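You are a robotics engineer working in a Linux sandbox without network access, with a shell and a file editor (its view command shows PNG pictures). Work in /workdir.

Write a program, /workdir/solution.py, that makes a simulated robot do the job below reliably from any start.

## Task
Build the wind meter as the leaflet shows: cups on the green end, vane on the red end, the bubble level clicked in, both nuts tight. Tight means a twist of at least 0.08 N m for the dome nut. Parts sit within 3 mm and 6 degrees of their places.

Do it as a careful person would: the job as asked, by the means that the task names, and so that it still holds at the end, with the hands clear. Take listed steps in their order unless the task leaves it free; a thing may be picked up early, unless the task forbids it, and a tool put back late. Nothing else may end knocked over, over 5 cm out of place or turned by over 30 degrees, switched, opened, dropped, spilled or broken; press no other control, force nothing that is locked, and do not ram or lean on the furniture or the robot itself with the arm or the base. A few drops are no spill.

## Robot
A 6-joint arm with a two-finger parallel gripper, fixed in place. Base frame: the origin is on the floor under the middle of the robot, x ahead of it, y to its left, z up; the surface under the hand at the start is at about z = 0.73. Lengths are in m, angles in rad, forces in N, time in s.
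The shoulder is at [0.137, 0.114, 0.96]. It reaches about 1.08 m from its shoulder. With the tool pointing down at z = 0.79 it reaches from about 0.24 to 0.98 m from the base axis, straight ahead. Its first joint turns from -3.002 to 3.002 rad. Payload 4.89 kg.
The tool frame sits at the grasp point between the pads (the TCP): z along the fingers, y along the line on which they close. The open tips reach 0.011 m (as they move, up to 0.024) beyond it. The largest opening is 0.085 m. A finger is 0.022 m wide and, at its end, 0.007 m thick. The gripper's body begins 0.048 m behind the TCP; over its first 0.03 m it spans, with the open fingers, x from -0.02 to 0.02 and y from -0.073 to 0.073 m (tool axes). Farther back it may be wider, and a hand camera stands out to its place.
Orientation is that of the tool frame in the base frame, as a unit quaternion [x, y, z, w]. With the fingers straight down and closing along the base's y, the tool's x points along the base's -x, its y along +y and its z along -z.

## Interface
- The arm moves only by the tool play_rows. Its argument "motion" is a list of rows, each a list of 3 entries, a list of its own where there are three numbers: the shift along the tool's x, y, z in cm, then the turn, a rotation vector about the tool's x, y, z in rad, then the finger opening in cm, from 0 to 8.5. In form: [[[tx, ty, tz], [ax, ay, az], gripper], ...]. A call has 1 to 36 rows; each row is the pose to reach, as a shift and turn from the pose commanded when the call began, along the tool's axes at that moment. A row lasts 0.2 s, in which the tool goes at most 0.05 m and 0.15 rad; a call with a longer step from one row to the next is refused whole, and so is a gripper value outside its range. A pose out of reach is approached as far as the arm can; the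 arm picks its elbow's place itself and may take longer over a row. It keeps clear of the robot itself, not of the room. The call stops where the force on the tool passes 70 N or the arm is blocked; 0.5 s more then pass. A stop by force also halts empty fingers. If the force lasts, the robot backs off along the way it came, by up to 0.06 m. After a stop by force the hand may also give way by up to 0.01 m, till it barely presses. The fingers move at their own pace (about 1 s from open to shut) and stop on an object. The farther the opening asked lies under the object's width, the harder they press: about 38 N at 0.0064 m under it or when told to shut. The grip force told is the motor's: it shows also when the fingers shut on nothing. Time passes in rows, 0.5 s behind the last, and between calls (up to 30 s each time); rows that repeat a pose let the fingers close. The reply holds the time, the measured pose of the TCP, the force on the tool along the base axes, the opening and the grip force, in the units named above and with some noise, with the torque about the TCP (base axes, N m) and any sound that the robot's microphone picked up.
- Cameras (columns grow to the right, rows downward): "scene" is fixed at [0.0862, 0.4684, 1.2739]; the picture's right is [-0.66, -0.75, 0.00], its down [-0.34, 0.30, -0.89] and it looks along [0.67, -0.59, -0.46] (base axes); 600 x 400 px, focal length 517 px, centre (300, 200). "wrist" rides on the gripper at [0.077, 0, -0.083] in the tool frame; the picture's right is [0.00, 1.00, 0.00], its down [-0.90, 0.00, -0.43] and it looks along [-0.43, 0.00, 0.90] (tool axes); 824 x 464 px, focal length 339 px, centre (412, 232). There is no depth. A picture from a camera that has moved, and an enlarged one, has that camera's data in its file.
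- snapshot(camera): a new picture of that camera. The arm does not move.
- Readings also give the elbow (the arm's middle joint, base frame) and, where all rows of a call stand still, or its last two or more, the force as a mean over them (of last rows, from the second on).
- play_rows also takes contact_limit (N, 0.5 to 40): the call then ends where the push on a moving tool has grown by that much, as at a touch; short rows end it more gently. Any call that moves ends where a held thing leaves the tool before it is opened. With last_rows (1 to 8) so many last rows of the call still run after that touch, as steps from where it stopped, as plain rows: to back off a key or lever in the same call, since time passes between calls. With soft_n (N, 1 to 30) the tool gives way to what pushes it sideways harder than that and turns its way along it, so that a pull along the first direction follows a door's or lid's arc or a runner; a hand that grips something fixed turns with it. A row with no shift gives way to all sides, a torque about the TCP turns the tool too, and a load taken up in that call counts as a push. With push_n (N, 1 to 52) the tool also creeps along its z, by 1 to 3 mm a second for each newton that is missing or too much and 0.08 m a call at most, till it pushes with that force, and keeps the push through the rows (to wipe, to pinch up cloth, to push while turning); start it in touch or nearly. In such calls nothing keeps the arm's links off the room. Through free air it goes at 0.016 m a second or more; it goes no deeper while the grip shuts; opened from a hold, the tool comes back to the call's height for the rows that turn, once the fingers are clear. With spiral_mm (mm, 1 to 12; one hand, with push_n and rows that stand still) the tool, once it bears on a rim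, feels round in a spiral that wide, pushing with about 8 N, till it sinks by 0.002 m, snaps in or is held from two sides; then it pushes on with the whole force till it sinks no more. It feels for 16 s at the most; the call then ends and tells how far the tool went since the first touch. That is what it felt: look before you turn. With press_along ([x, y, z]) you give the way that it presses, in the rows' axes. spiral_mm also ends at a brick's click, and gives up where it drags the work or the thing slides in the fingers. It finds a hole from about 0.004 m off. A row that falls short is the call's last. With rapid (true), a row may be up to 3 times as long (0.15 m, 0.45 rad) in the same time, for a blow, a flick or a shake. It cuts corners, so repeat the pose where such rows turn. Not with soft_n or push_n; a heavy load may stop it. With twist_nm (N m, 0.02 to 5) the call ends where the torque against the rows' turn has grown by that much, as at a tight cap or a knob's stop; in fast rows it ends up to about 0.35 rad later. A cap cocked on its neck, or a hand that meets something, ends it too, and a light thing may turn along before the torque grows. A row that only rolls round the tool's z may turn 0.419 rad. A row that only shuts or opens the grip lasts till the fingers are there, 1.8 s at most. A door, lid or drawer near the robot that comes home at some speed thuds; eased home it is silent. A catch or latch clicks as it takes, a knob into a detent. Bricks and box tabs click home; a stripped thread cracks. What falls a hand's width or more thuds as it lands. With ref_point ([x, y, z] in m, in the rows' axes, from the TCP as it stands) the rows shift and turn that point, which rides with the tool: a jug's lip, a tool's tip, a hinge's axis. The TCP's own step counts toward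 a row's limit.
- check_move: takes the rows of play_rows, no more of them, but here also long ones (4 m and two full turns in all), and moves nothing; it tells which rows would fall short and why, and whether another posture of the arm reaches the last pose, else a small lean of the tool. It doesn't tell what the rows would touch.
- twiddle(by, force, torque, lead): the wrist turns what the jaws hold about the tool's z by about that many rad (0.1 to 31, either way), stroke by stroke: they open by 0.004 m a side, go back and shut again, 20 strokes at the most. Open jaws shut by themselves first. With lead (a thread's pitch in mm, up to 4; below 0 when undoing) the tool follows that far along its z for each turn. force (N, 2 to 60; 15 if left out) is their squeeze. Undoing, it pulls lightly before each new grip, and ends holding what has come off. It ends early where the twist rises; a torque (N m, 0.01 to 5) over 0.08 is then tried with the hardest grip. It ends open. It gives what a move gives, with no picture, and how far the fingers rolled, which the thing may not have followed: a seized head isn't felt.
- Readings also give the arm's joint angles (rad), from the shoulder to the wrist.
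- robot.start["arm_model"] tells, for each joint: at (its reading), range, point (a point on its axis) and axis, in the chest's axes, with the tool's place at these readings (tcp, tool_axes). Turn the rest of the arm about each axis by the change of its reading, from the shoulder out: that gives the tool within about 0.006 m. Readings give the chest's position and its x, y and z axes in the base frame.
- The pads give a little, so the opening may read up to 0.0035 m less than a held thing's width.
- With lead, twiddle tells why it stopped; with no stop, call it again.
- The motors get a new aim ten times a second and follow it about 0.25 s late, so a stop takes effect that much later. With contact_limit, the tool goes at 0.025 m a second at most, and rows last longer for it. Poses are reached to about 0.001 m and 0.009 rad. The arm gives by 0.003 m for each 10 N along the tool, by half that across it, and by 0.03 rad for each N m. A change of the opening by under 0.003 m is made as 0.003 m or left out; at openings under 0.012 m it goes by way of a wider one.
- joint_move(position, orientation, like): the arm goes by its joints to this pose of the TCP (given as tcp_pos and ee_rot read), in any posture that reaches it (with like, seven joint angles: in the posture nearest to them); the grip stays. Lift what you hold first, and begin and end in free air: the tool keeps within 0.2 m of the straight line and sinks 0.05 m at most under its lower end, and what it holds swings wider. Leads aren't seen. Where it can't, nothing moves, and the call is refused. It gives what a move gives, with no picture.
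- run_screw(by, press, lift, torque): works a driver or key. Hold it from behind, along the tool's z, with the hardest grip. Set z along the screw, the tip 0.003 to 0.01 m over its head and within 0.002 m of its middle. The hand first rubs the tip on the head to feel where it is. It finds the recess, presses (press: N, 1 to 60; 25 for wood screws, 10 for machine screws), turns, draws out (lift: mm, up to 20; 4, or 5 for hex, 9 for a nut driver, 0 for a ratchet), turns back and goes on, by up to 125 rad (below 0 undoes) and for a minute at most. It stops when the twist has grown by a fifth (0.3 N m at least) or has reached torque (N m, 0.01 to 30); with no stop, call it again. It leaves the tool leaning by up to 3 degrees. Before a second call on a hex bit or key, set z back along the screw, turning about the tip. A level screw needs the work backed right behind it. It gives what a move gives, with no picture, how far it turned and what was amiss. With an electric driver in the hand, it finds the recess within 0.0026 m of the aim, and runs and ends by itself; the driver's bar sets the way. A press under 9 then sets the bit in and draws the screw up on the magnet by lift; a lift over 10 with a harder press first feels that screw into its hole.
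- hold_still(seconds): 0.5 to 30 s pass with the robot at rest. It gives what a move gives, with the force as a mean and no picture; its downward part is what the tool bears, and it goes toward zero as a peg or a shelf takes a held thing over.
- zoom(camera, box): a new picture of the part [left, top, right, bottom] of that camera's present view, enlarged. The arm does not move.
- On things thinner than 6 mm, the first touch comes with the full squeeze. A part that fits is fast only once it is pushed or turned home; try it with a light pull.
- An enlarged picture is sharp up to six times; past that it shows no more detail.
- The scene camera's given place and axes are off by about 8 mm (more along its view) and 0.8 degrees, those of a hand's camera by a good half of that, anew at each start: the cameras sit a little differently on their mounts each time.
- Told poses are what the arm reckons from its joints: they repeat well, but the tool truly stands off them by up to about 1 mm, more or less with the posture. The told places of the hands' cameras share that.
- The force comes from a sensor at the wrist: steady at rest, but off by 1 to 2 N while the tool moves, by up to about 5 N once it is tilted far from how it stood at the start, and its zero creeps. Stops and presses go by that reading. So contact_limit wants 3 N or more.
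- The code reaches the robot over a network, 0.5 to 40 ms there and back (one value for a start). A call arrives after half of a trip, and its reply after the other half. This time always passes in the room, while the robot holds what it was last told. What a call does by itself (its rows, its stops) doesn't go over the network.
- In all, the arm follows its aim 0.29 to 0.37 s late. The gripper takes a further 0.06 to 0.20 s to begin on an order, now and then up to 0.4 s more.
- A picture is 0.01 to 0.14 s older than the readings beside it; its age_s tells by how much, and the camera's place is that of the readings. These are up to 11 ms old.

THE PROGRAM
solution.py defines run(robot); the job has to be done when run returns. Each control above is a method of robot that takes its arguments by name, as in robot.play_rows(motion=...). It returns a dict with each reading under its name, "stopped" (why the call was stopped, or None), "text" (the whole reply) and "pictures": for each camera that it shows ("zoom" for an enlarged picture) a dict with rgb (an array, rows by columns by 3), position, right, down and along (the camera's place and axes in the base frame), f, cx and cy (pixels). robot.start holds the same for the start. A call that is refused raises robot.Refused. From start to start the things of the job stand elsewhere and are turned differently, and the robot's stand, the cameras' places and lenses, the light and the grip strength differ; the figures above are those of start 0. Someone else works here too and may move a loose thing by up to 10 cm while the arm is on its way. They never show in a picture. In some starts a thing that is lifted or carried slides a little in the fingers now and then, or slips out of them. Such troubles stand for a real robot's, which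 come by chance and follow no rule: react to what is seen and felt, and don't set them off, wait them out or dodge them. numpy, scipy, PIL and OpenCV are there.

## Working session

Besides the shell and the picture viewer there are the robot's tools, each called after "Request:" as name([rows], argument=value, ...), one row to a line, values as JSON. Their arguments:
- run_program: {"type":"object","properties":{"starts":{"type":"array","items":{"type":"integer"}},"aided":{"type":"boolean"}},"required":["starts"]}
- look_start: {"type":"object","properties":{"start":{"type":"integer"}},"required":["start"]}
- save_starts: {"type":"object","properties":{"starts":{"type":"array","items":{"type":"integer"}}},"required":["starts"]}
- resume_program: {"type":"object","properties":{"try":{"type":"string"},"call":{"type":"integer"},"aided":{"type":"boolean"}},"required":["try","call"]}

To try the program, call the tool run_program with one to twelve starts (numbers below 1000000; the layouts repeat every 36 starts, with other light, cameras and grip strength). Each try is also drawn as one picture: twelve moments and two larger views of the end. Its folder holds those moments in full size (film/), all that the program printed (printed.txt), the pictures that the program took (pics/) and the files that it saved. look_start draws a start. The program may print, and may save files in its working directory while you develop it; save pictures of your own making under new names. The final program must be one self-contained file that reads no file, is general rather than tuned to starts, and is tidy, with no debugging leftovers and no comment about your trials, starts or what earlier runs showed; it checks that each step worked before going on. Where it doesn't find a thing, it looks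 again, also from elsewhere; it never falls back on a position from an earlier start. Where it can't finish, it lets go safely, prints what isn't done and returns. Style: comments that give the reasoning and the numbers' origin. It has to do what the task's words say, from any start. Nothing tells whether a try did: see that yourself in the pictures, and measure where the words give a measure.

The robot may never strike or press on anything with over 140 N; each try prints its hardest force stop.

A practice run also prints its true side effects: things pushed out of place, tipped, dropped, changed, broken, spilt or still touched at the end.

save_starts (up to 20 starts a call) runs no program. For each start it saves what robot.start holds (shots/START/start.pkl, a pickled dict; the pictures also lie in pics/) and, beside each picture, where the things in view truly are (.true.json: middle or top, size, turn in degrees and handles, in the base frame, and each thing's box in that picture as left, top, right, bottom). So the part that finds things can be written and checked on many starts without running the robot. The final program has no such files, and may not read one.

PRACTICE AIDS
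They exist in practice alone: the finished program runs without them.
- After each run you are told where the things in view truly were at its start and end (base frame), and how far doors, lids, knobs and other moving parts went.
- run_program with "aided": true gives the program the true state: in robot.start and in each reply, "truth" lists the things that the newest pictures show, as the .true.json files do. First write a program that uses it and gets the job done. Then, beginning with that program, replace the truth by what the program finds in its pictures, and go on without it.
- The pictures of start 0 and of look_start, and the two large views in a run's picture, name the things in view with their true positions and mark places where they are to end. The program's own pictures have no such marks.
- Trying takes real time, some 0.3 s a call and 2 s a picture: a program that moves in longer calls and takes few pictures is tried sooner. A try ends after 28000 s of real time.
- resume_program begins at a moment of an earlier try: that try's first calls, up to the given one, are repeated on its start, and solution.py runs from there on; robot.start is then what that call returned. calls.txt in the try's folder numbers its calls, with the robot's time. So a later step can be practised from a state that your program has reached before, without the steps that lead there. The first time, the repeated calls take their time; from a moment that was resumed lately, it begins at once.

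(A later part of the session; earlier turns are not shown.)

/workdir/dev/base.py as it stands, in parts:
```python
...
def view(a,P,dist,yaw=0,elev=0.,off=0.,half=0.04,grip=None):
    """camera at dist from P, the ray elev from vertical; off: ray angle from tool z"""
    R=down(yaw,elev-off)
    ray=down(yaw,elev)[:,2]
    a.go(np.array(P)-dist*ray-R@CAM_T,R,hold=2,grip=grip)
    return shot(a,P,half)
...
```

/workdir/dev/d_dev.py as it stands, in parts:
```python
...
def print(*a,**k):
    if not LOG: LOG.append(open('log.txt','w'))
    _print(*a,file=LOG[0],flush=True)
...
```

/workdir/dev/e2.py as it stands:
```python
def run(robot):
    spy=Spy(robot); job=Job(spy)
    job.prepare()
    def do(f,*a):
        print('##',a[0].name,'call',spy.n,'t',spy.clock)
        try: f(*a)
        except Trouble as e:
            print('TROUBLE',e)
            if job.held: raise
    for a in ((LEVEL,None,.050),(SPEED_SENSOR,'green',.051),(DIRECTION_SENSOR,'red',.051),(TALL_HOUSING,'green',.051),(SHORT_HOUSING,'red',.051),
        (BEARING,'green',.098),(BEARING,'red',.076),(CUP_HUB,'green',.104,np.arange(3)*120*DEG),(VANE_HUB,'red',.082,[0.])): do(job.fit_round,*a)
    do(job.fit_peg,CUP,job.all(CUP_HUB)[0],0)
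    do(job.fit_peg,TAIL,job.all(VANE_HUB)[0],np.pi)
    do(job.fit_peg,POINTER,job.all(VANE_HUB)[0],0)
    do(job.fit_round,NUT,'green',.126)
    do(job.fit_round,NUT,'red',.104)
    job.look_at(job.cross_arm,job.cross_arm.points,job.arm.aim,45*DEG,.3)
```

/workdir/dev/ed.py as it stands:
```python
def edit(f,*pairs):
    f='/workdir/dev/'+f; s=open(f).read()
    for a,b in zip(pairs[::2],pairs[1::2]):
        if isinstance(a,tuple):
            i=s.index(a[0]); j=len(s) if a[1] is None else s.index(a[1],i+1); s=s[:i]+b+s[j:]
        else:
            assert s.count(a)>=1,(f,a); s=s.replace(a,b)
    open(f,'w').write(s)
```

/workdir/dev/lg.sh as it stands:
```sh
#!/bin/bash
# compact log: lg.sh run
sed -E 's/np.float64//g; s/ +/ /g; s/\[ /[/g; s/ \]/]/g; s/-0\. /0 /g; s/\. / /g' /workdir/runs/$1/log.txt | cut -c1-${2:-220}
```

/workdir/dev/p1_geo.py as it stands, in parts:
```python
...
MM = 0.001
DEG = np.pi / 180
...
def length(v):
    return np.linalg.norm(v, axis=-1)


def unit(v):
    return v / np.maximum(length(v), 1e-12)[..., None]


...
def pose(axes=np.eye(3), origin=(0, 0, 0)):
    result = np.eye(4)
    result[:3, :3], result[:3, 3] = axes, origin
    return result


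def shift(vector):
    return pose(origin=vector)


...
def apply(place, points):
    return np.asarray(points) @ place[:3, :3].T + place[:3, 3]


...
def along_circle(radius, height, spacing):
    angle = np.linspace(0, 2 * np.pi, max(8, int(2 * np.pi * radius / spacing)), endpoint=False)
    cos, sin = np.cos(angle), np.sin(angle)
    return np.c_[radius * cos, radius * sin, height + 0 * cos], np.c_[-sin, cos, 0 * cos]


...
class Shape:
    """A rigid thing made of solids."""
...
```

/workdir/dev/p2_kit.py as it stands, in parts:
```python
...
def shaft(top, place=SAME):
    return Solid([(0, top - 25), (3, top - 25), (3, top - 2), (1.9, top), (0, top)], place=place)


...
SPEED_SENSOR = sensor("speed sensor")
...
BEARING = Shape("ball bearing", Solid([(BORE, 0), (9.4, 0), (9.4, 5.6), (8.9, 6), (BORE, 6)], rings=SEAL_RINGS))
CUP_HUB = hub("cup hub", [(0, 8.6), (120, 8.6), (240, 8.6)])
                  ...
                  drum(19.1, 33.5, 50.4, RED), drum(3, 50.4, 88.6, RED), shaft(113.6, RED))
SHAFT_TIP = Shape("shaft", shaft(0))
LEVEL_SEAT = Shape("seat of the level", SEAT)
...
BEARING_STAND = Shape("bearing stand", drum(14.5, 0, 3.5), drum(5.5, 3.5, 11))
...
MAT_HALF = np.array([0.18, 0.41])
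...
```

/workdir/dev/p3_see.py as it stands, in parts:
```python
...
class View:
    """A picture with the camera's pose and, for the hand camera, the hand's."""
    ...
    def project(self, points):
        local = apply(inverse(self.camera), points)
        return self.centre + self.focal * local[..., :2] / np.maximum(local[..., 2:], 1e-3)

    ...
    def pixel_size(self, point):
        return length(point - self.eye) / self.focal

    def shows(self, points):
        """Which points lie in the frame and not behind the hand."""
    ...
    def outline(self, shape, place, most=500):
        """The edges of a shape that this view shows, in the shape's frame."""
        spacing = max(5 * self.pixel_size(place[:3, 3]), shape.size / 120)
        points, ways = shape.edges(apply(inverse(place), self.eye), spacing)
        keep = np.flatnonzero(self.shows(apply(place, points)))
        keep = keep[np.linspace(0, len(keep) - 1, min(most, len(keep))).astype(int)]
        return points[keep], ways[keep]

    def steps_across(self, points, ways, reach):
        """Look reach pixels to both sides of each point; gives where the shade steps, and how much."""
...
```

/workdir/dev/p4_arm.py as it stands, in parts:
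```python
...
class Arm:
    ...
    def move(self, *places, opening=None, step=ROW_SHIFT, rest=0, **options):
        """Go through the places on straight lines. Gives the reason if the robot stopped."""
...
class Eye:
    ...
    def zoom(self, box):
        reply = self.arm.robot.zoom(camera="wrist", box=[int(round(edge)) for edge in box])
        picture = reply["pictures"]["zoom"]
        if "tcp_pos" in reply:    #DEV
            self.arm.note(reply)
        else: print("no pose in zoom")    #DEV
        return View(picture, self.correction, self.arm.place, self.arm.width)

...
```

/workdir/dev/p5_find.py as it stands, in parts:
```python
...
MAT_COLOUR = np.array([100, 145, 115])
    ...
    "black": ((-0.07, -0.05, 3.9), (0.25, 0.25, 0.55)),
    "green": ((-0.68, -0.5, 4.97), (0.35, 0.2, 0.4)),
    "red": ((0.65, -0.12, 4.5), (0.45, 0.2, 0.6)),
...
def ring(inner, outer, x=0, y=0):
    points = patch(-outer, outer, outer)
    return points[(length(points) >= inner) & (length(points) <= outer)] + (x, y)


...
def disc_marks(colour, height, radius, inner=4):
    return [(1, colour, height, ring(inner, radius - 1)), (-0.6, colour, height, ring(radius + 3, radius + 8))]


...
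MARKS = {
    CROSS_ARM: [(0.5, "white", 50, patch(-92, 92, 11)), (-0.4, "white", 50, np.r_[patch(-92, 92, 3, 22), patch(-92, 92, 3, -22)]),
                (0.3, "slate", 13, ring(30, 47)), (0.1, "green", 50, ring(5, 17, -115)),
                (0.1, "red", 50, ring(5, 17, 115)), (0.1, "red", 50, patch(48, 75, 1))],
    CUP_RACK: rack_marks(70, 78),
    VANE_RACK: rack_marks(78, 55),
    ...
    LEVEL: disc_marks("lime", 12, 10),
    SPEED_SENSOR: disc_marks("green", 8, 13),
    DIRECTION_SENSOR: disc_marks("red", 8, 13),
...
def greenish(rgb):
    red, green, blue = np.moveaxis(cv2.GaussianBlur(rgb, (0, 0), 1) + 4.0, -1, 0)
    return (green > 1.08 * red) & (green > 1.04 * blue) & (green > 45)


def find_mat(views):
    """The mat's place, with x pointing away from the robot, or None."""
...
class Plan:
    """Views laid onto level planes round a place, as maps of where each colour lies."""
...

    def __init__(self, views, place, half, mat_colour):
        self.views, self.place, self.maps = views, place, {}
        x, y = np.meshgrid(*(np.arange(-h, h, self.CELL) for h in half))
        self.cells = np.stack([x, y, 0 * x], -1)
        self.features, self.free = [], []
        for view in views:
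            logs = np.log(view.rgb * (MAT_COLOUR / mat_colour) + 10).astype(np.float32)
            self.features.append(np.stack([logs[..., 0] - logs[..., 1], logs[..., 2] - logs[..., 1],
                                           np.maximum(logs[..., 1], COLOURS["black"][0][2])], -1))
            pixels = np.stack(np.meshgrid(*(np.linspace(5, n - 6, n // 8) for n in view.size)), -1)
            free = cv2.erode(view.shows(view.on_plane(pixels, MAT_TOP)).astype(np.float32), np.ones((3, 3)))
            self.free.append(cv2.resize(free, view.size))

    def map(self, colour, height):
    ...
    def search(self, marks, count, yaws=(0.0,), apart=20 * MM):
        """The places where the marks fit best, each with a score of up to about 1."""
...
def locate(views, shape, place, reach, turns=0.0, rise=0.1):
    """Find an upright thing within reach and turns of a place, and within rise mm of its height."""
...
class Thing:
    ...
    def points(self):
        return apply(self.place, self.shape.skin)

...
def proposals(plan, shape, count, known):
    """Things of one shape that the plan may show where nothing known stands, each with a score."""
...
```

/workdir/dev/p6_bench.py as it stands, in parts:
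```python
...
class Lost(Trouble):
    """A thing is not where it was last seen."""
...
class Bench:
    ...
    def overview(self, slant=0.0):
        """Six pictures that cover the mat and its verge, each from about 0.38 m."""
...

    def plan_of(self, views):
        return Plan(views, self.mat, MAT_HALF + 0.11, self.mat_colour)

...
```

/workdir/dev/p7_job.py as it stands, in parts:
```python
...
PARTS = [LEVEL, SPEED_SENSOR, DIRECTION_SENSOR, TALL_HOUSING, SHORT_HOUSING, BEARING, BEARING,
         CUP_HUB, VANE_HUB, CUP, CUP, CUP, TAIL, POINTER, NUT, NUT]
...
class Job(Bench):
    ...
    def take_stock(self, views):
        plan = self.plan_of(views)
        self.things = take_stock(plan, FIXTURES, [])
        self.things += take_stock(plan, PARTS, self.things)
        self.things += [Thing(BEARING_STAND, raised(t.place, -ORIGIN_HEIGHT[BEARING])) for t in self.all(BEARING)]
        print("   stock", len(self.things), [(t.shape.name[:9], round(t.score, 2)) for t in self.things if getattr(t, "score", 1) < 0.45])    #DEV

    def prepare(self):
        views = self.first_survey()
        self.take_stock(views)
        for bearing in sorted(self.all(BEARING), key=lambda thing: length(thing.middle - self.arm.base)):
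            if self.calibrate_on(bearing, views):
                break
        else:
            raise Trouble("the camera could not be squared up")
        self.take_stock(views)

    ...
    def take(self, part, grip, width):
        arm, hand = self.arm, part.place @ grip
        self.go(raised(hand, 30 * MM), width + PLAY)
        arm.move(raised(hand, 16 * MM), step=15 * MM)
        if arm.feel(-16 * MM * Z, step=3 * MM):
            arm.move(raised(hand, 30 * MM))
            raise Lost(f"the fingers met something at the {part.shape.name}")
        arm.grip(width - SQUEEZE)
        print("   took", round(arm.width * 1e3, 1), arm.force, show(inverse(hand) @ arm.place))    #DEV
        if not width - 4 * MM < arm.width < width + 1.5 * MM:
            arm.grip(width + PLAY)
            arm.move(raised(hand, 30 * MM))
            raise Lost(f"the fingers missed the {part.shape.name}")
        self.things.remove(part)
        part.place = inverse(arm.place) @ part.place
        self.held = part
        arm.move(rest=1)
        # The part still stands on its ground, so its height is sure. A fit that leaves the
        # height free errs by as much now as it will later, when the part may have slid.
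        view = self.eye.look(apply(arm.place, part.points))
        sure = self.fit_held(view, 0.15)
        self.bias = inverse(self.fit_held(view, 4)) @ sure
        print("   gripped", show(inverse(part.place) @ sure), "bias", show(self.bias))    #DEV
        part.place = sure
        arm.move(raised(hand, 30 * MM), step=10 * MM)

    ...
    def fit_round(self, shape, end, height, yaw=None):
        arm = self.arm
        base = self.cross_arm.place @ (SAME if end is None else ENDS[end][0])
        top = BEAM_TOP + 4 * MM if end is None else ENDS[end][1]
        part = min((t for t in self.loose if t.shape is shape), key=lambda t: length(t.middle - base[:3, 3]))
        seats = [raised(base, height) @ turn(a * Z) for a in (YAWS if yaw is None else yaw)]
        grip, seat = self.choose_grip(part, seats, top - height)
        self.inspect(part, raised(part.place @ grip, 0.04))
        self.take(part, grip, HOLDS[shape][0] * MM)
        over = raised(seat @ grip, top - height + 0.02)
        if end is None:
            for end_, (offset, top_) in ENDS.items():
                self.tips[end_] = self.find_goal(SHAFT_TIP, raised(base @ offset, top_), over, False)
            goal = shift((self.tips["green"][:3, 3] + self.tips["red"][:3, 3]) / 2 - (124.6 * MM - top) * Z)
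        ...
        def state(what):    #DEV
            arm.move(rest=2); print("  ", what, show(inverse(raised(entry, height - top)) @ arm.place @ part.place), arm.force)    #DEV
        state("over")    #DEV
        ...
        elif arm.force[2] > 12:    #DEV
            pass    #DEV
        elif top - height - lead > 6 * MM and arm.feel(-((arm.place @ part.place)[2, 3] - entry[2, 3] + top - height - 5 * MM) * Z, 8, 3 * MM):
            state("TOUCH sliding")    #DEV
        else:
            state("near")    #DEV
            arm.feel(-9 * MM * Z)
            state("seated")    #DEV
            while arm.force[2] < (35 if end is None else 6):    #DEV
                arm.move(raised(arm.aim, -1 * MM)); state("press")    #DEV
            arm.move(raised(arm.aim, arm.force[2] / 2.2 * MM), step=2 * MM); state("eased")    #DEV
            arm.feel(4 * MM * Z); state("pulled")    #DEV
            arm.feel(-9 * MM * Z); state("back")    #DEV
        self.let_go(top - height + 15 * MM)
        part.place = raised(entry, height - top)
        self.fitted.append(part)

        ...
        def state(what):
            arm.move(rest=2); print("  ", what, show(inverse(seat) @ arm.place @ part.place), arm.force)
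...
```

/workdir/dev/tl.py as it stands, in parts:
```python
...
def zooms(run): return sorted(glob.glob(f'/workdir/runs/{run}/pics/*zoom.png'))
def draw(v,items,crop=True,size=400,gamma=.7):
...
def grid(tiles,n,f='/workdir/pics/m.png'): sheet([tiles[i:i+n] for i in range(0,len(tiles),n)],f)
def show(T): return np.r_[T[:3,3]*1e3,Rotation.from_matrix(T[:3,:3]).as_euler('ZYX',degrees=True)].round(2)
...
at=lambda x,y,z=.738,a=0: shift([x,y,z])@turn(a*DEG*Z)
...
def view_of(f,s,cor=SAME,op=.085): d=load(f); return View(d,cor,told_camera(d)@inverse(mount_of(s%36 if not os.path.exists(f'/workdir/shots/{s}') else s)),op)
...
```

View /workdir/pics/m.png

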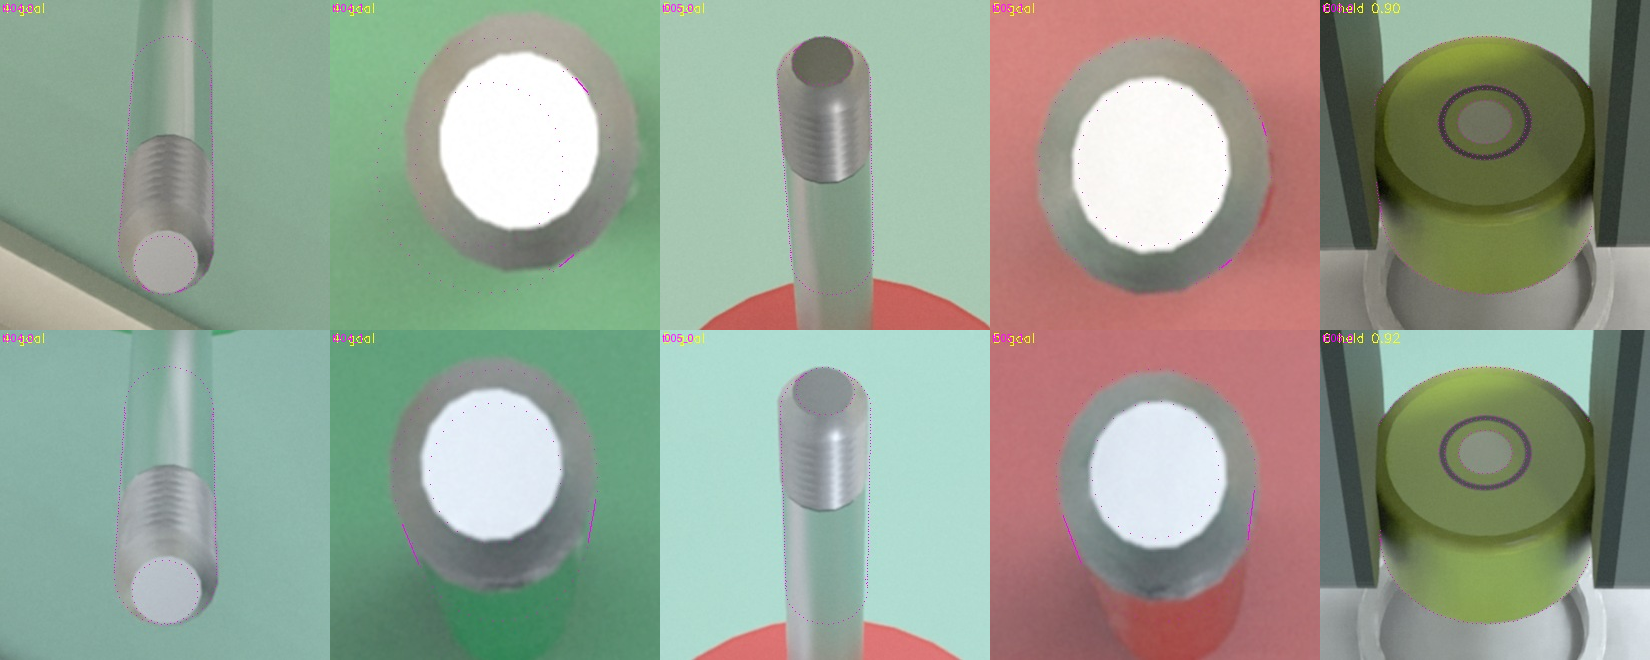

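```bash
cd /workdir; cat >> dev/tl.py <<'E'
def cor_of(run,s):
    """recompute the calibration of a run from its pictures"""
    import re
    l=[x for x in open(f'/workdir/runs/{run}/log.txt') if x.strip().startswith('calibration [')][0]
    a=np.array(re.findall(r'-?\d+\.?\d*',l),float)
    return shift(a[:3]*MM)@pose(Rotation.from_euler('ZYX',a[3:6],degrees=True).as_matrix())
def raised(place,h): return shift(h*Z)@place
E
sed -i 's/^for f in sorted(glob.glob(.\/workdir\/dev\/p\[0-9\]\*.py.)): exec/for f in sorted(glob.glob("\/workdir\/dev\/p[1-8]*.py")): exec/' dev/tl.py
cat > dev/t12.py <<'E'
exec(open('/workdir/dev/tl.py').read())
t=[]
for s,y in ((0,-.125),(16,-.075)):
    run=f'011_start{s}'; cor=cor_of(run,s); vs=[view_of(f,s,cor,.02) for f in zooms(run)]
    for v,T in zip(vs[17:21],[at(.768,y+.115,.8733)]*2+[at(.768,y-.115,.8513)]*2):
        T,m=locate([v],SHAFT_TIP,T,3*MM); print(show(T)[:3],round(m,2),end=' '); T,m=locate([v],SHAFT_TIP,T,1*MM); print(show(T)[:3],round(m,2),'ray',unit(T[:3,3]-v.eye).round(2),show(v.hand)[3:]); t.append(draw(v,[(SHAFT_TIP,T)],size=400))
s=0;run='011_start0';cor=cor_of(run,s); vs=[view_of(f,s,cor) for f in zooms(run)[:6]]
mc=np.median(np.concatenate([v.rgb[greenish(v.rgb)] for v in vs]),0); plan=Plan(vs,find_mat(vs),MAT_HALF+.11,mc)
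print([(round(float(a),2),show(T)[:2]) for a,T in plan.search(MARKS[SPEED_SENSOR],4)]); print([(round(a,2),show(T.place)[:2]) for a,T in proposals(plan,SPEED_SENSOR,1,[])])
for v in vs:
    T=at(.67,.191)
    if v.shows(T[:3,3]): t.append(draw(v,[(SPEED_SENSOR,T)],gamma=1)); u=v.project(apply(T,along_circle(.009,.0085,.003)[0])).astype(int); l=np.log(np.median(v.rgb[u[:,1],u[:,0]],0)*MAT_COLOUR/mc+10); print(l[0]-l[1],l[2]-l[1],l[1])
grid(t,4)
E
python dev/t12.py
```

```text
[767.72  -9.89 873.29] 0.68 [767.72  -9.89 873.29] 0.68 ray [-0.23  0.46 -0.86] [119.99 -29.69 179.91]
[767.33  -8.9  873.3 ] 0.69 [767.33  -8.9  873.3 ] 0.69 ray [ 0.01  0.03 -1.  ] [ 164.91    0.22 -179.97]
[ 767.58 -240.02  851.29] 0.86 [ 767.59 -240.02  851.28] 0.86 ray [ 0.56 -0.12 -0.82] [ 164.97   15.24 -179.91]
[ 767.81 -240.13  851.31] 0.89 [ 767.81 -240.13  851.31] 0.89 ray [ 0.02  0.02 -1.  ] [164.86   0.1  179.84]
[767.76  40.19 873.3 ] 0.64 [767.76  40.19 873.29] 0.64 ray [-0.22  0.4  -0.89] [ 120.35  -30.08 -179.87]
[767.98  40.46 873.31] 0.7 [770.04  39.57 873.31] 0.39 ray [ 0.08 -0.02 -1.  ] [ 164.94    0.03 -179.9 ]
[ 767.94 -189.45  851.29] 0.81 [ 767.95 -189.45  851.27] 0.81 ray [ 0.56 -0.15 -0.81] [ 164.82   14.87 -179.85]
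[ 767.89 -189.66  851.3 ] 0.81 [ 767.89 -189.66  851.3 ] 0.81 ray [ 0.07 -0.01 -1.  ] [164.82   0.37 179.89]
[(0.56, array([ 935.49, -627.34])), (0.28, array([777.58,   8.68])), (0.26, array([669.61, 190.7 ])), (0.24, array([777.58, -29.32]))]
[(np.float64(0.21), array([ 937.62, -626.65])), (np.float64(0.1), array([770.56,   4.29])), (np.float64(0.28), array([669.87, 190.55])), (np.float64(0.06), array([770.02, -23.99]))]
-0.4037274882096229 -0.3465225724747141 5.1002474527859425
```

View /workdir/pics/m.png

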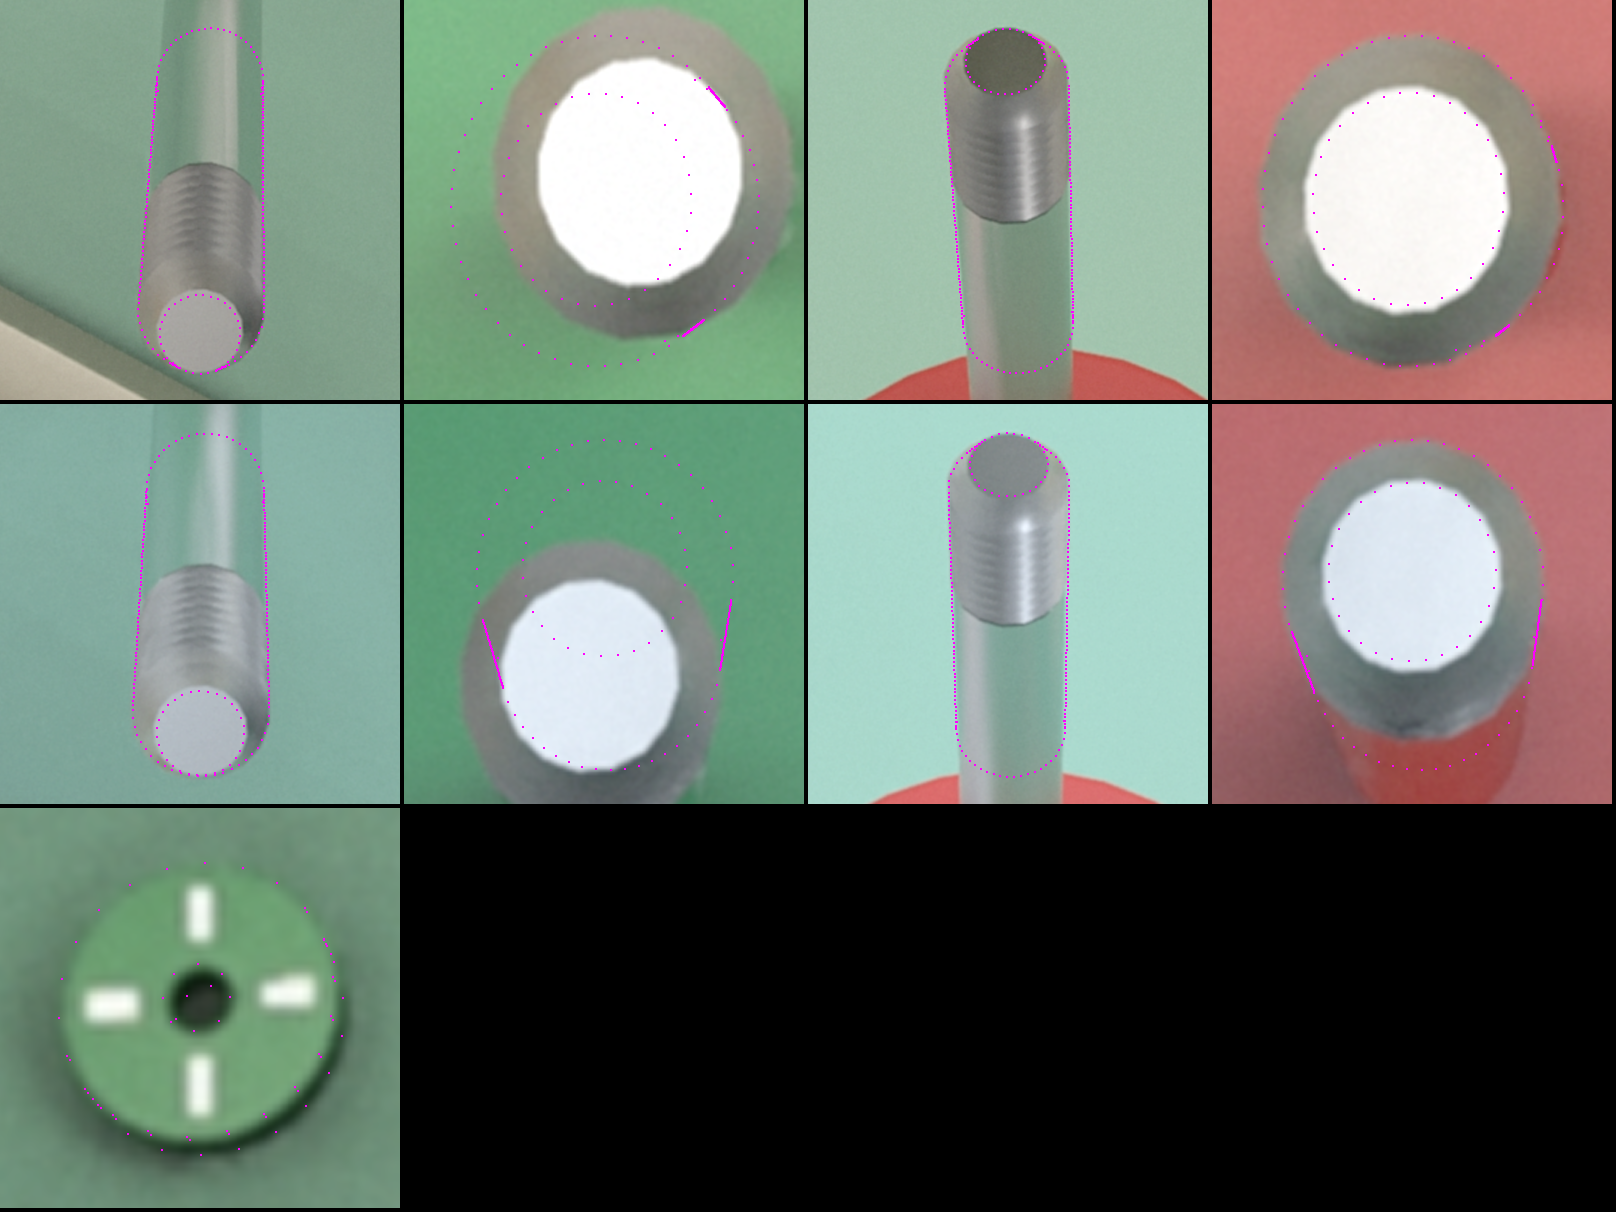

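```bash
cd /workdir; python - <<'E'
exec(open('dev/ed.py').read())
edit('p3_see.py',
'''        keep = np.flatnonzero(self.shows(apply(place, points)))
''','''        keep = np.flatnonzero(self.shows(apply(place, points)))
        # Lines that run toward the camera crowd together; one point for each spot is enough.
        spots = np.round(self.project(apply(place, points[keep])) * self.pixel_size(place[:3, 3]) / (0.6 * spacing))
        keep = keep[np.sort(np.unique(spots, axis=0, return_index=True)[1])]
''')
edit('p2_kit.py',"(1.9, top), (0, top)","(2, top), (0, top)",
"SHAFT_TIP = Shape(\"shaft\", shaft(0))","SHAFT_TIP = Shape(\"shaft\", shaft(0))")
edit('p4_arm.py',('        reply = self.arm.robot.zoom','        return View('),'''        picture = self.arm.robot.zoom(camera="wrist", box=[int(round(edge)) for edge in box])["pictures"]["zoom"]
''')
edit('p5_find.py','"green": ((-0.68, -0.5, 4.97), (0.35, 0.2, 0.4))','"green": ((-0.62, -0.47, 4.97), (0.45, 0.19, 0.5))',
'SPEED_SENSOR: disc_marks("green", 8, 13),','SPEED_SENSOR: disc_marks("green", 8, 13) + [(0.3, "slate", 7, ring(0, 2)), (0.6, "pale", 8, ring(7, 10))],',
"def __init__(self, views, place, half, mat_colour):","def __init__(self, views, place, half, mat_colour, covering=()):",
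'''            self.free.append(cv2.resize(free, view.size))
''','''            covered = np.zeros(view.size[::-1], np.uint8)
            for thing in covering:
                for pixel in np.clip(view.project(thing.points), -99, 9999).astype(int):
                    cv2.circle(covered, pixel, 3, 1, -1)
            self.free.append(cv2.resize(free, view.size) * (1 - covered))
''')
edit('p6_bench.py',"    def plan_of(self, views):\n        return Plan(views, self.mat, MAT_HALF + 0.11, self.mat_colour)","    def plan_of(self, views, covering=()):\n        return Plan(views, self.mat, MAT_HALF + 0.11, self.mat_colour, covering)")
edit('p7_job.py',"arm.move(rest=1)","arm.move(rest=2)",
"    def prepare(self):",'''    def survey_again(self, slant=0.0):
        kept = [thing for thing in self.things if thing not in self.loose]
        wanted = list(PARTS)
        for thing in self.fitted:
            wanted.remove(thing.shape)
        plan = self.plan_of(self.overview(slant), [self.cross_arm] + self.fitted)
        self.things = kept + take_stock(plan, wanted, [t for t in kept if t.shape is not BEARING_STAND])
        print("   again", len(self.loose), "of", len(wanted), [(t.shape.name[:9], round(t.score, 2)) for t in self.loose if t.score < 0.45])    #DEV

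    def prepare(self):''',
"        part = min((t for t in self.loose if t.shape is shape), key=lambda t: length(t.middle - base[:3, 3]))",
'''        part = min((t for t in self.loose if t.shape is shape), key=lambda t: length(t.middle - base[:3, 3]), default=None)
        if part is None:
            raise Lost(f"the {shape.name} is not in sight")''',
'''            while arm.force[2] < (35 if end is None else 6):    #DEV
                arm.move(raised(arm.aim, -1 * MM)); state("press")    #DEV''','''            while arm.force[2] < (35 if end is None else 14 if shape in (BEARING, CUP_HUB) else 4):    #DEV
                arm.move(raised(arm.aim, (-4 if end is None else -2) * MM), step=MM); state("press")    #DEV''')
E
python - <<'E'
s=open('/workdir/dev/e2.py').read()
i=s.index("        print('##'"); j=s.index("    for a in")
s=s[:i]+'''        for k in range(3):
            print('##',a[0].name,'call',spy.n,'t',spy.clock)
            try: return f(*a)
            except Trouble as e:
                print('TROUBLE',e)
                if 'left the tool' in str(e): print('slip at',show(job.arm.place)); job.held=None
                if job.held: raise
                job.survey_again((0,20*DEG,-12*DEG)[k])
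'''+s[j:]
open('/workdir/dev/e2.py','w').write(s)
E
dev/mk.sh e2.py; python dev/t12.py | cut -c1-150
```

```text
[767.78 -10.02 873.3 ] 0.68 [767.78 -10.02 873.29] 0.68 ray [-0.23  0.45 -0.86] [119.99 -29.69 179.91]
[767.57  -9.87 873.31] 0.85 [767.57  -9.87 873.33] 0.85 ray [ 0.01  0.02 -1.  ] [ 164.91    0.22 -179.97]
[ 767.53 -240.    851.29] 0.85 [ 767.54 -240.01  851.27] 0.85 ray [ 0.56 -0.12 -0.82] [ 164.97   15.24 -179.91]
[ 767.8  -240.08  851.31] 0.92 [ 767.8  -240.08  851.31] 0.92 ray [ 0.02  0.02 -1.  ] [164.86   0.1  179.84]
[767.8   40.11 873.3 ] 0.65 [767.8   40.11 873.29] 0.65 ray [-0.22  0.4  -0.89] [ 120.35  -30.08 -179.87]
[767.92  40.46 873.31] 0.72 [767.92  40.47 873.32] 0.72 ray [ 0.07 -0.01 -1.  ] [ 164.94    0.03 -179.9 ]
[ 767.83 -189.42  851.29] 0.79 [ 767.84 -189.42  851.27] 0.8 ray [ 0.56 -0.15 -0.81] [ 164.82   14.87 -179.85]
[ 767.82 -189.64  851.31] 0.78 [ 767.82 -189.64  851.31] 0.78 ray [ 0.07 -0.01 -1.  ] [164.82   0.37 179.89]
[(0.77, array([967.58,   4.65])), (0.73, array([995.59,  38.65])), (0.72, array([ 741.56, -141.31])), (0.7, array([ 741.57, -109.31]))]
[(np.float64(0.36), array([964.33,   3.18])), (np.float64(0.33), array([994.13,  31.62])), (np.float64(0.19), array([ 735.68, -140.72])), (np.float64(
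-0.4037274882096229 -0.3465225724747141 5.1002474527859425
```

Request:
run_program(starts=[0,8])

```text
start 0: the program ran to its end; ended at 1028 s after 619 calls; force stops 0; side effects: none; picture: runs/012_start0/film.png
truly, at the start (base frame, m): cross arm on its foot middle [0.768, -0.125, 0.806], turned -90.0 degrees; speed sensor middle [0.67, 0.191, 0.742], turned 94.0 degrees; tall housing middle [0.61, 0.115, 0.763], turned 170.0 degrees; ball bearing middle [0.653, 0.055, 0.752], turned -90.0 degrees; cup hub middle [0.861, -0.017, 0.749], turned 176.0 degrees; wind cup middle [0.839, 0.267, 0.744], turned 168.0 degrees; wind cup middle [0.8, 0.126, 0.764], turned 90.0 degrees; wind cup middle [0.738, 0.126, 0.764], turned 90.0 degrees; direction sensor middle [0.911, -0.152, 0.742], turned 79.0 degrees; short housing middle [0.603, -0.113, 0.752], turned -30.0 degrees; ball bearing middle [0.653, -0.305, 0.752], turned -90.0 degrees; vane hub middle [0.672, -0.397, 0.749], turned -54.0 degrees; vane tail middle [0.756, -0.39, 0.783], turned -90.0 degrees; vane pointer middle [0.831, -0.367, 0.761], turned -90.0 degrees; dome nut middle [0.598, 0.217, 0.747], turned 125.0 degrees; dome nut middle [0.579, -0.266, 0.747], turned 99.0 degrees
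truly, at the end (base frame, m): cross arm on its foot middle [0.763, -0.133, 0.806], turned -71.0 degrees; speed sensor middle [0.67, 0.191, 0.742], turned 94.0 degrees; tall housing middle [0.726, -0.025, 0.815], turned 171.0 degrees; ball bearing middle [0.726, -0.025, 0.874], turned -78.0 degrees; cup hub middle [0.665, 0.103, 0.749], turned -160.0 degrees; wind cup middle [0.839, 0.267, 0.744], turned 167.0 degrees; wind cup middle [0.823, -0.055, 0.748], turned -6.0 degrees; wind cup middle [0.738, 0.126, 0.764], turned 90.0 degrees; short housing middle [0.8, -0.242, 0.804], turned -11.0 degrees; ball bearing middle [0.797, -0.242, 0.852], turned -97.0 degrees; vane hub middle [0.693, -0.143, 0.749], turned -3.0 degrees; vane tail middle [0.682, -0.185, 0.746], turned 125.0 degrees; vane pointer middle [0.75, -0.249, 0.744], turned -73.0 degrees; dome nut middle [0.984, 0.179, 0.741], turned -42.0 degrees; dome nut middle [0.766, -0.236, 0.747], turned -31.0 degrees; bubble level middle [0.763, -0.133, 0.796], turned 129.0 degrees

start 8: the program ran to its end; ended at 1597 s after 716 calls; force stops 0; side effects: none; picture: runs/012_start8/film.png
truly, at the start (base frame, m): cross arm on its foot middle [0.835, -0.056, 0.806], turned -99.0 degrees; speed sensor middle [0.967, -0.015, 0.742], turned 33.0 degrees; tall housing middle [0.671, 0.004, 0.763], turned 28.0 degrees; ball bearing middle [0.703, 0.105, 0.752], turned -90.0 degrees; cup hub middle [0.646, 0.219, 0.749], turned -26.0 degrees; wind cup middle [0.874, 0.279, 0.744], turned -40.0 degrees; wind cup middle [0.85, 0.176, 0.764], turned 90.0 degrees; wind cup middle [0.76, 0.15, 0.752], turned 100.0 degrees; direction sensor middle [0.689, -0.099, 0.742], turned -100.0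 degrees; short housing middle [0.956, -0.348, 0.752], turned 55.0 degrees; ball bearing middle [0.703, -0.255, 0.752], turned -90.0 degrees; vane hub middle [0.64, -0.174, 0.749], turned -133.0 degrees; vane tail middle [0.806, -0.34, 0.783], turned -90.0 degrees; vane pointer middle [0.881, -0.317, 0.761], turned -90.0 degrees; dome nut middle [0.685, 0.157, 0.747], turned -120.0 degrees; dome nut middle [0.642, -0.065, 0.747], turned 158.0 degrees
truly, at the end (base frame, m): cross arm on its foot middle [0.835, -0.05, 0.806], turned -100.0 degrees; speed sensor middle [0.967, -0.015, 0.742], turned 33.0 degrees; tall housing middle [0.856, 0.062, 0.815], turned 34.0 degrees; cup hub middle [0.834, 0.078, 0.749], turned 62.0 degrees; wind cup middle [0.874, 0.279, 0.744], turned -40.0 degrees; wind cup middle [0.889, -0.007, 0.744], turned -53.0 degrees; wind cup middle [0.761, 0.15, 0.75], turned 101.0 degrees; short housing middle [0.815, -0.163, 0.804], turned 56.0 degrees; ball bearing middle [0.815, -0.164, 0.841], turned 76.0 degrees; vane hub middle [0.82, -0.081, 0.801], turned 113.0 degrees; vane tail middle [0.878, -0.096, 0.742], turned 29.0 degrees; vane pointer middle [0.759, -0.2, 0.744], turned -15.0 degrees; dome nut middle [0.826, 0.044, 0.747], turned 123.0 degrees; dome nut middle [0.814, -0.163, 0.853], turned 130.0 degrees; bubble level middle [0.835, -0.05, 0.796], turned 44.0 degrees; green kit board middle [0.798, -0.075, 0.734], turned -90.0 degrees
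```

```bash
cd /workdir; dev/lg.sh 012_start0 150 | grep -v "calibration view\|tile\|gripped\|took\| grip " | awk '/## ball/{f=1} f' | head -90
```

```text
## ball bearing call 214 t 454.9
 seen ball bearing 0.88 [652.8 54.8 748.5 0.1 0 -0.]
 goal 0.98 [768.7 -10.6 873.3 -90.1 0 -0.]
 in hand [-0.3 0.1 0.3 0 0 -0.] 17.9
 over [0.1 -0.1 40.8 -0.3 0 -0.1] [0.14 -1.01 -0.08]
 [232 play_rows] stopped in row 8: CONTACT
 TOUCH at entry [-0.2 -0.2 37.2 -0.3 0 -0.1] [1 0.14 -0.2]
 press [-0.2 -0.2 37.1 -0.3 0 -0.1] [0.73 0.31 2.27]
 press [-0.2 -0.2 37.1 -0.3 0 -0.1] [0.33 0.41 4.26]
 press [-0.1 -0.2 37 -0.3 0 -0.1] [-0.11 0.49 6.18]
 press [0.1 -0.1 36.7 -0.3 -0.2 -0.1] [-0.37 0.67 7.74]
 press [0.4 0.2 36.3 -0.3 -0.2 -0.1] [-0.59 0.93 9.55]
 press [0.4 0.2 36.3 -0.3 -0.2 -0.1] [-0.33 0.86 9.47]
 press [0.6 0.2 35.9 -0.3 -0.3 0.] [0.35 1.68 12.]
 press [0.9 0.3 35.5 -0.2 0.1 0.1] [0.44 2.34 13.49]
 press [1 0.4 35.4 -0.2 0.1 0.1] [0.33 2.48 13.75]
 press [0.9 0.7 35 -0.2 0 0.2] [0.18 3.11 14.91]
## ball bearing call 255 t 509.7
 seen ball bearing 0.91 [652.6 -305.1 748.6 0.1 0 0.]
 goal 0.98 [764.7 -240.5 850.9 -90.1 0 0.]
 in hand [0.2 0.3 0 0 0 -0.1] 18.6
 over [-0.1 -0.3 40.6 0.2 0.3 0.1] [0.55 -0.4 -0.82]
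 [273 play_rows] stopped in row 5: CONTACT
 TOUCH at entry [0 -0.6 37.7 0.2 0.3 0.1] [0.31 -0.62 -0.32]
 press [0 -0.6 37.6 0.2 0.3 0.1] [0.23 -0.59 2.04]
 press [-0.1 -0.6 37.6 0.2 0.3 0.1] [-0.16 -0.4 4.04]
 press [-0.1 -0.6 37.6 0.2 0.3 0.1] [-0.49 -0.18 5.93]
 press [0.1 -0.8 37.2 0.2 0.3 0.1] [-0.37 -0.04 7.44]
 press [0.1 -0.7 37 0.2 0.2 -0.1] [1.45 -0.49 7.83]
 press [0 -0.9 36.8 0.2 0.2 -0.1] [1.19 -1 9.23]
 press [-0.4 -1.6 36.1 0.2 0.3 -0.2] [0.76 -1.49 10.76]
 press [-0.4 -1.6 36 0.2 0.3 -0.2] [0.62 -1.43 10.66]
 press [-1.3 -1.8 35.4 0.2 0.3 -0.2] [1.03 -1.86 12.08]
 press [-1.5 -2 34.9 0.2 0.4 -0.3] [0.54 -2.39 13.28]
 press [-1.6 -2.1 34.7 0.2 0.3 -0.4] [0.67 -3.21 14.56]
## cup hub call 298 t 565.9
 seen cup hub 0.72 [860.7 -17.1 737 55.8 0 0.]
 goal 0.96 [769.3 -10.6 873.3 -90.1 0 -0.]
 in hand [0.4 0 -0.6 0 0 -0.1] 42.2
 over [0.3 -0.5 34.7 -0.1 -0.1 0.] [0.41 -0.43 -0.75]
 [316 play_rows] stopped in row 5: CONTACT
 TOUCH at entry [0.7 -0.4 34.4 -0.1 -0.1 0.] [0.68 -0.49 -0.17]
 press [0.7 -0.4 34.3 -0.1 -0.1 0.] [0.52 -0.32 2.23]
 press [0.7 -0.4 34.3 -0.1 -0.2 -0.] [0.16 -0.29 4.2]
 press [0.8 -0.5 34.3 -0.1 -0.2 -0.] [-0.27 -0.14 6.17]
 press [0.9 -0.4 34.3 -0.1 -0.2 -0.] [-0.66 0.05 8.1]
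 press [1.1 -0.4 34.2 -0.1 -0.2 -0.] [-0.73 0.42 9.92]
 press [1.1 -0.5 34.2 -0.1 -0.4 0.] [0.04 1.51 11.99]
 press [1.3 -0.4 34.1 -0.1 -0.4 0.] [0.04 2.13 13.63]
 press [1.7 -0.2 33.3 -0.1 -0.5 0.1] [-0.06 2.57 14.57]
## vane hub call 335 t 612.1
 seen vane hub 0.65 [671.6 -397.1 737.6 -53.6 0 -0.]
 goal 0.94 [763.8 -240.5 850.9 -90.1 0 0.]
 in hand [0.9 0.7 -0.8 0 -0.2 0.2] 41.4
 over [-0.2 0.1 35.2 0.2 0.2 0.] [-0.95 0.05 3.17]
 [354 play_rows] stopped in row 4: CONTACT
 TOUCH at entry [-0.1 0.1 35.2 0.2 0.3 -0.1] [0.43 -0.69 -0.65]
 press [-0.1 0.1 35.2 0.2 0.3 -0.1] [0.19 -0.54 1.59]
 press [-0.1 0.1 35.2 0.2 0.3 -0.1] [-0.23 -0.36 3.51]
 press [0.1 0.3 35.2 0.2 0.2 0.] [-0.58 -0.11 5.49]
 press [0 0.1 35.3 0.2 0 0.1] [1.34 -1.63 7.23]
 press [0.4 0.4 35.2 0.2 0 0.1] [-0.69 -0.73 8.73]
 press [0.7 0.3 35 0.2 0 0.2] [0.51 -1.94 10.68]
 press [0.8 0.5 34.9 0.2 -0.1 0.2] [-0.77 -3.12 12.65]
 press [0.7 0.6 34.9 0.2 -0.1 0.2] [-0.3 -3.06 12.53]
 press [1.5 0.6 34.4 0.2 -0.3 0.4] [0.15 -3.92 14.54]
## wind cup call 375 t 662.0
 [376 play_rows] heard: thud
 seen wind cup 0.68 [793.6 94.9 771.3 90.2 12.3 2.9]
 lifted [0.2 -0.3 -0.2]
 hub 0.12 [768.2 -9.2 842.6 14.2 -0.6 -0.7]
 in hand [0.4 -0.3 -0.4 -0.6 -1.4 -3.] 6.1
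 over [0.5 0.4 15.2 0 0 0.1] [3.22 0.51 0.16]
 [395 play_rows] stopped in row 18: CONTACT
 touch [0.3 0.4 -0.5 0 0 -0.] [0.49 -0.58 -0.05]
 press [0.4 0.4 -0.6 0 0 -0.] [0.59 -0.51 2.38]
 press [0 0 -0.8 0 0 -0.] [1.6 0.44 4.09]
 press [0.3 0.1 -2.2 0 0 -0.] [1.96 -0.24 4.18]
 press [0.1 0.1 -2.3 0 0.1 -0.] [1.62 -0.36 3.92]
 press [-1 0.3 -3.3 0 0.1 -0.1] [0.68 -0.26 5.02]
 press [-1 0.3 -3.4 0 0.1 -0.1] [0.62 -0.18 6.36]
 press [-0.8 0.3 -3.6 0 0 -0.1] [0.6 0.04 8.19]
 press [-0.5 0.2 -4 0 0 -0.1] [0.65 0.37 9.91]
 press [-0.1 0.7 -4.6 0 0.1 -0.] [0.92 0.97 11.01]
 press [-0.1 0.7 -4.4 0 0.1 -0.] [1.24 1.51 12.5]
 press [0 0 -6.6 0 0 -0.1] [1.73 1.35 12.23]
 [419 play_rows] stopped in row 1: the held thing left the tool; the commanded pose is now the measured one
 press [-1.1 0.4 -12.5 0 0.1 -0.1] [1.02 -1.02 -0.15]
 press [-1 0.3 -13.8 0 0.1 -0.1] [0.87 -0.78 -0.39]
 press [-0.9 0.3 -14.7 0 0.1 -0.1] [1 -1.06 -0.41]
```

```bash
cd /workdir; dev/lg.sh 012_start8 150 | grep -v "calibration view\|tile\|gripped\|took\| grip " | awk '/## ball/{f=1} f' | head -60; dev/lg.sh 012_start8 900 | grep -A14 "## dome" | grep -v "tile" | head -5; grep -n -i "twiddle\|rolled\|twist" runs/012_start8/log.txt | cut -c1-400 | head
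```

```text
## ball bearing call 214 t 458.6
 seen ball bearing 0.9 [703.9 106.6 749 0.1 0 -0.]
 goal 0.95 [854.2 59.3 873.5 -99 0 0.]
 in hand [0 0.2 -0.2 0 0 -0.] 18.8
 over [0.5 -0.1 40.1 0.1 -0.1 0.1] [0.03 0.62 0.54]
 [233 play_rows] stopped in row 7: CONTACT
 TOUCH at entry [0.4 -0.4 37.5 0.1 -0.1 0.1] [-0.49 0.51 0.76]
 press [0.1 -0.4 37.2 0.1 -0.1 0.1] [-0.84 0.7 2.96]
 press [0.1 -0.4 37.2 0.1 -0.1 0.1] [-0.83 0.7 5.12]
 press [0.1 -0.4 37.2 0.1 -0.1 0.1] [-1.21 0.73 6.88]
 press [0.3 -0.2 37.1 0.1 -0.2 0.2] [-1.54 0.81 8.66]
 press [0.5 -0.1 37 0 -0.2 0.2] [-1.58 1.1 10.33]
 press [0.6 -0.1 37 0.1 -0.2 0.2] [-1.25 1 10.2]
 press [0.8 -0.1 37 0.1 -0.3 0.3] [-1.16 2.12 12.32]
 press [1.3 0.5 36.2 0.1 -0.4 0.3] [-0.79 2.37 13.35]
 press [1.1 0.8 35.7 0.1 -0.5 0.4] [1.28 2.58 14.4]
## ball bearing call 254 t 511.1
 seen ball bearing 0.93 [704.6 -253.6 748.8 0.1 0 0.]
 goal 0.97 [816.6 -167.5 852.1 -99 0 0.]
 in hand [0 -0.4 0.2 0 -0.1 -0.] 18.8
 over [-0.3 0.3 40.9 -0.2 0 0.1] [0.37 0.3 0.35]
 [272 play_rows] stopped in row 8: CONTACT
 TOUCH at entry [-0.3 0.3 36.4 -0.2 0 0.1] [0.28 1.15 1.12]
 press [-0.3 0.3 36.3 -0.2 -0.1 0.1] [0.14 1.18 3.36]
 press [-0.3 0.3 36.3 -0.2 -0.1 0.1] [-0.28 1.32 5.22]
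 press [-0.3 0.3 36.2 -0.2 -0.1 0.1] [-0.57 1.4 6.99]
 press [0 0.2 35.9 -0.2 -0.2 0.] [-0.8 1.48 8.64]
 press [0.2 0.1 35.9 -0.2 -0.2 0.] [-0.91 1.14 10.29]
 press [0 0.1 35.8 -0.2 -0.3 0.] [0.68 0.79 10.61]
 press [-0.2 -0.2 35.4 -0.2 -0.4 -0.] [0.39 0.14 11.85]
 press [-0.4 -0.8 34.6 -0.2 -0.3 -0.1] [-0.08 -0.63 12.95]
 press [-0.2 -1.2 34.1 -0.2 -0.3 -0.1] [-0.62 -1.2 14.06]
## cup hub call 293 t 562.4
 seen cup hub 0.82 [646.7 220.7 737.8 -26.2 0 0.]
 [300 play_rows] stopped in row 6: CONTACT
TROUBLE the fingers met something at the cup hub
 again 10 of 10 [('speed sen', (0.4))]
## cup hub call 313 t 594.1
 seen cup hub 0.75 [646.3 220.6 738.4 -26.3 0 0.]
 goal 0.99 [854.6 59.3 873.5 -99 0 0.]
 in hand [-0.8 0.1 0.1 0 0.1 0.] 41.9
 over [-0.5 0 36.4 -0.2 -0.1 -0.1] [-0.8 1.62 10.08]
 [333 play_rows] stopped in row 4: CONTACT
 TOUCH at entry [-0.5 0.2 36.5 -0.2 -0.1 0.1] [0.23 0.25 2.09]
 press [-0.5 0.2 36.5 -0.2 -0.1 0.1] [-0.56 0.39 4.71]
 press [-0.5 0.2 36.5 -0.2 -0.1 0.1] [-0.97 0.51 6.53]
 press [-0.6 0.2 36.4 -0.2 -0.1 0.1] [-1.25 0.56 8.31]
 press [-1 0.3 36.3 -0.2 0 0.1] [-1.09 0.98 9.85]
 press [-0.8 0.3 36.4 -0.2 0.1 0.2] [-0.56 1.8 10.11]
 press [-1.1 0.5 36.2 -0.2 0.2 0.3] [-0.56 2.81 13.28]
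 press [-1.1 0.6 36.1 -0.2 0.2 0.3] [-0.32 2.65 13.13]
 press [-1.5 0.8 35.9 -0.2 0.2 0.3] [-0.46 3.43 14.73]
## vane hub call 352 t 667.4
 seen vane hub 0.67 [641.4 -172.8 737.5 -132.5 0 0.]
 goal 0.92 [814.6 -167.2 852.1 -99 0 0.]
 in hand [0.2 0.7 0 0 0 0.] 41.9
 over [-0.1 -0.2 35 0.1 0.2 0.3] [-0.17 0.88 0.54]
 [370 play_rows] stopped in row 4: CONTACT
 TOUCH at entry [-0.1 -0.2 35 0.1 0.2 0.3] [-0.05 0.86 0.92]
 press [-0.1 -0.2 34.9 0.1 0.2 0.3] [-0.14 0.86 3.3]
## dome nut call 608 t 1030.6
 grip 9.6 [0 0 26.5 180 0 180.]
 seen dome nut 0.91 [686 158.8 737.6 0.1 0 -0.]
 took 23.8 [0.47 1.12 0.49] [-0.7 -0.1 0.7 0 0.1 0.3]
 gripped [-0.2 0.5 -0.1 0 0 0.] bias [-0.6 0 1 0 0 0.1]
359:      [658 twiddle] heard: thud | fingers rolled: 17.453 | strokes: 7
373:fingers rolled: 17.453
375:   twiddled [ -0.4   2.4   3.4 -99.7  -0.7   0.3] [0.44 0.71 0.68]
376:      [660 twiddle] fingers rolled: 15.708 | strokes: 6
389:fingers rolled: 15.708
391:   twiddled [ -0.5   1.9   3.6 -99.1  -0.4  -0.2] [1.48 1.15 0.33]
392:      [662 twiddle] fingers rolled: 15.708 | strokes: 6
405:fingers rolled: 15.708
407:   twiddled [ -0.5   2.1   3.9 -98.9   0.8  -0.2] [0.6  1.22 0.3 ]
408:      [664 twiddle] fingers rolled: 15.708 | strokes: 6
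```

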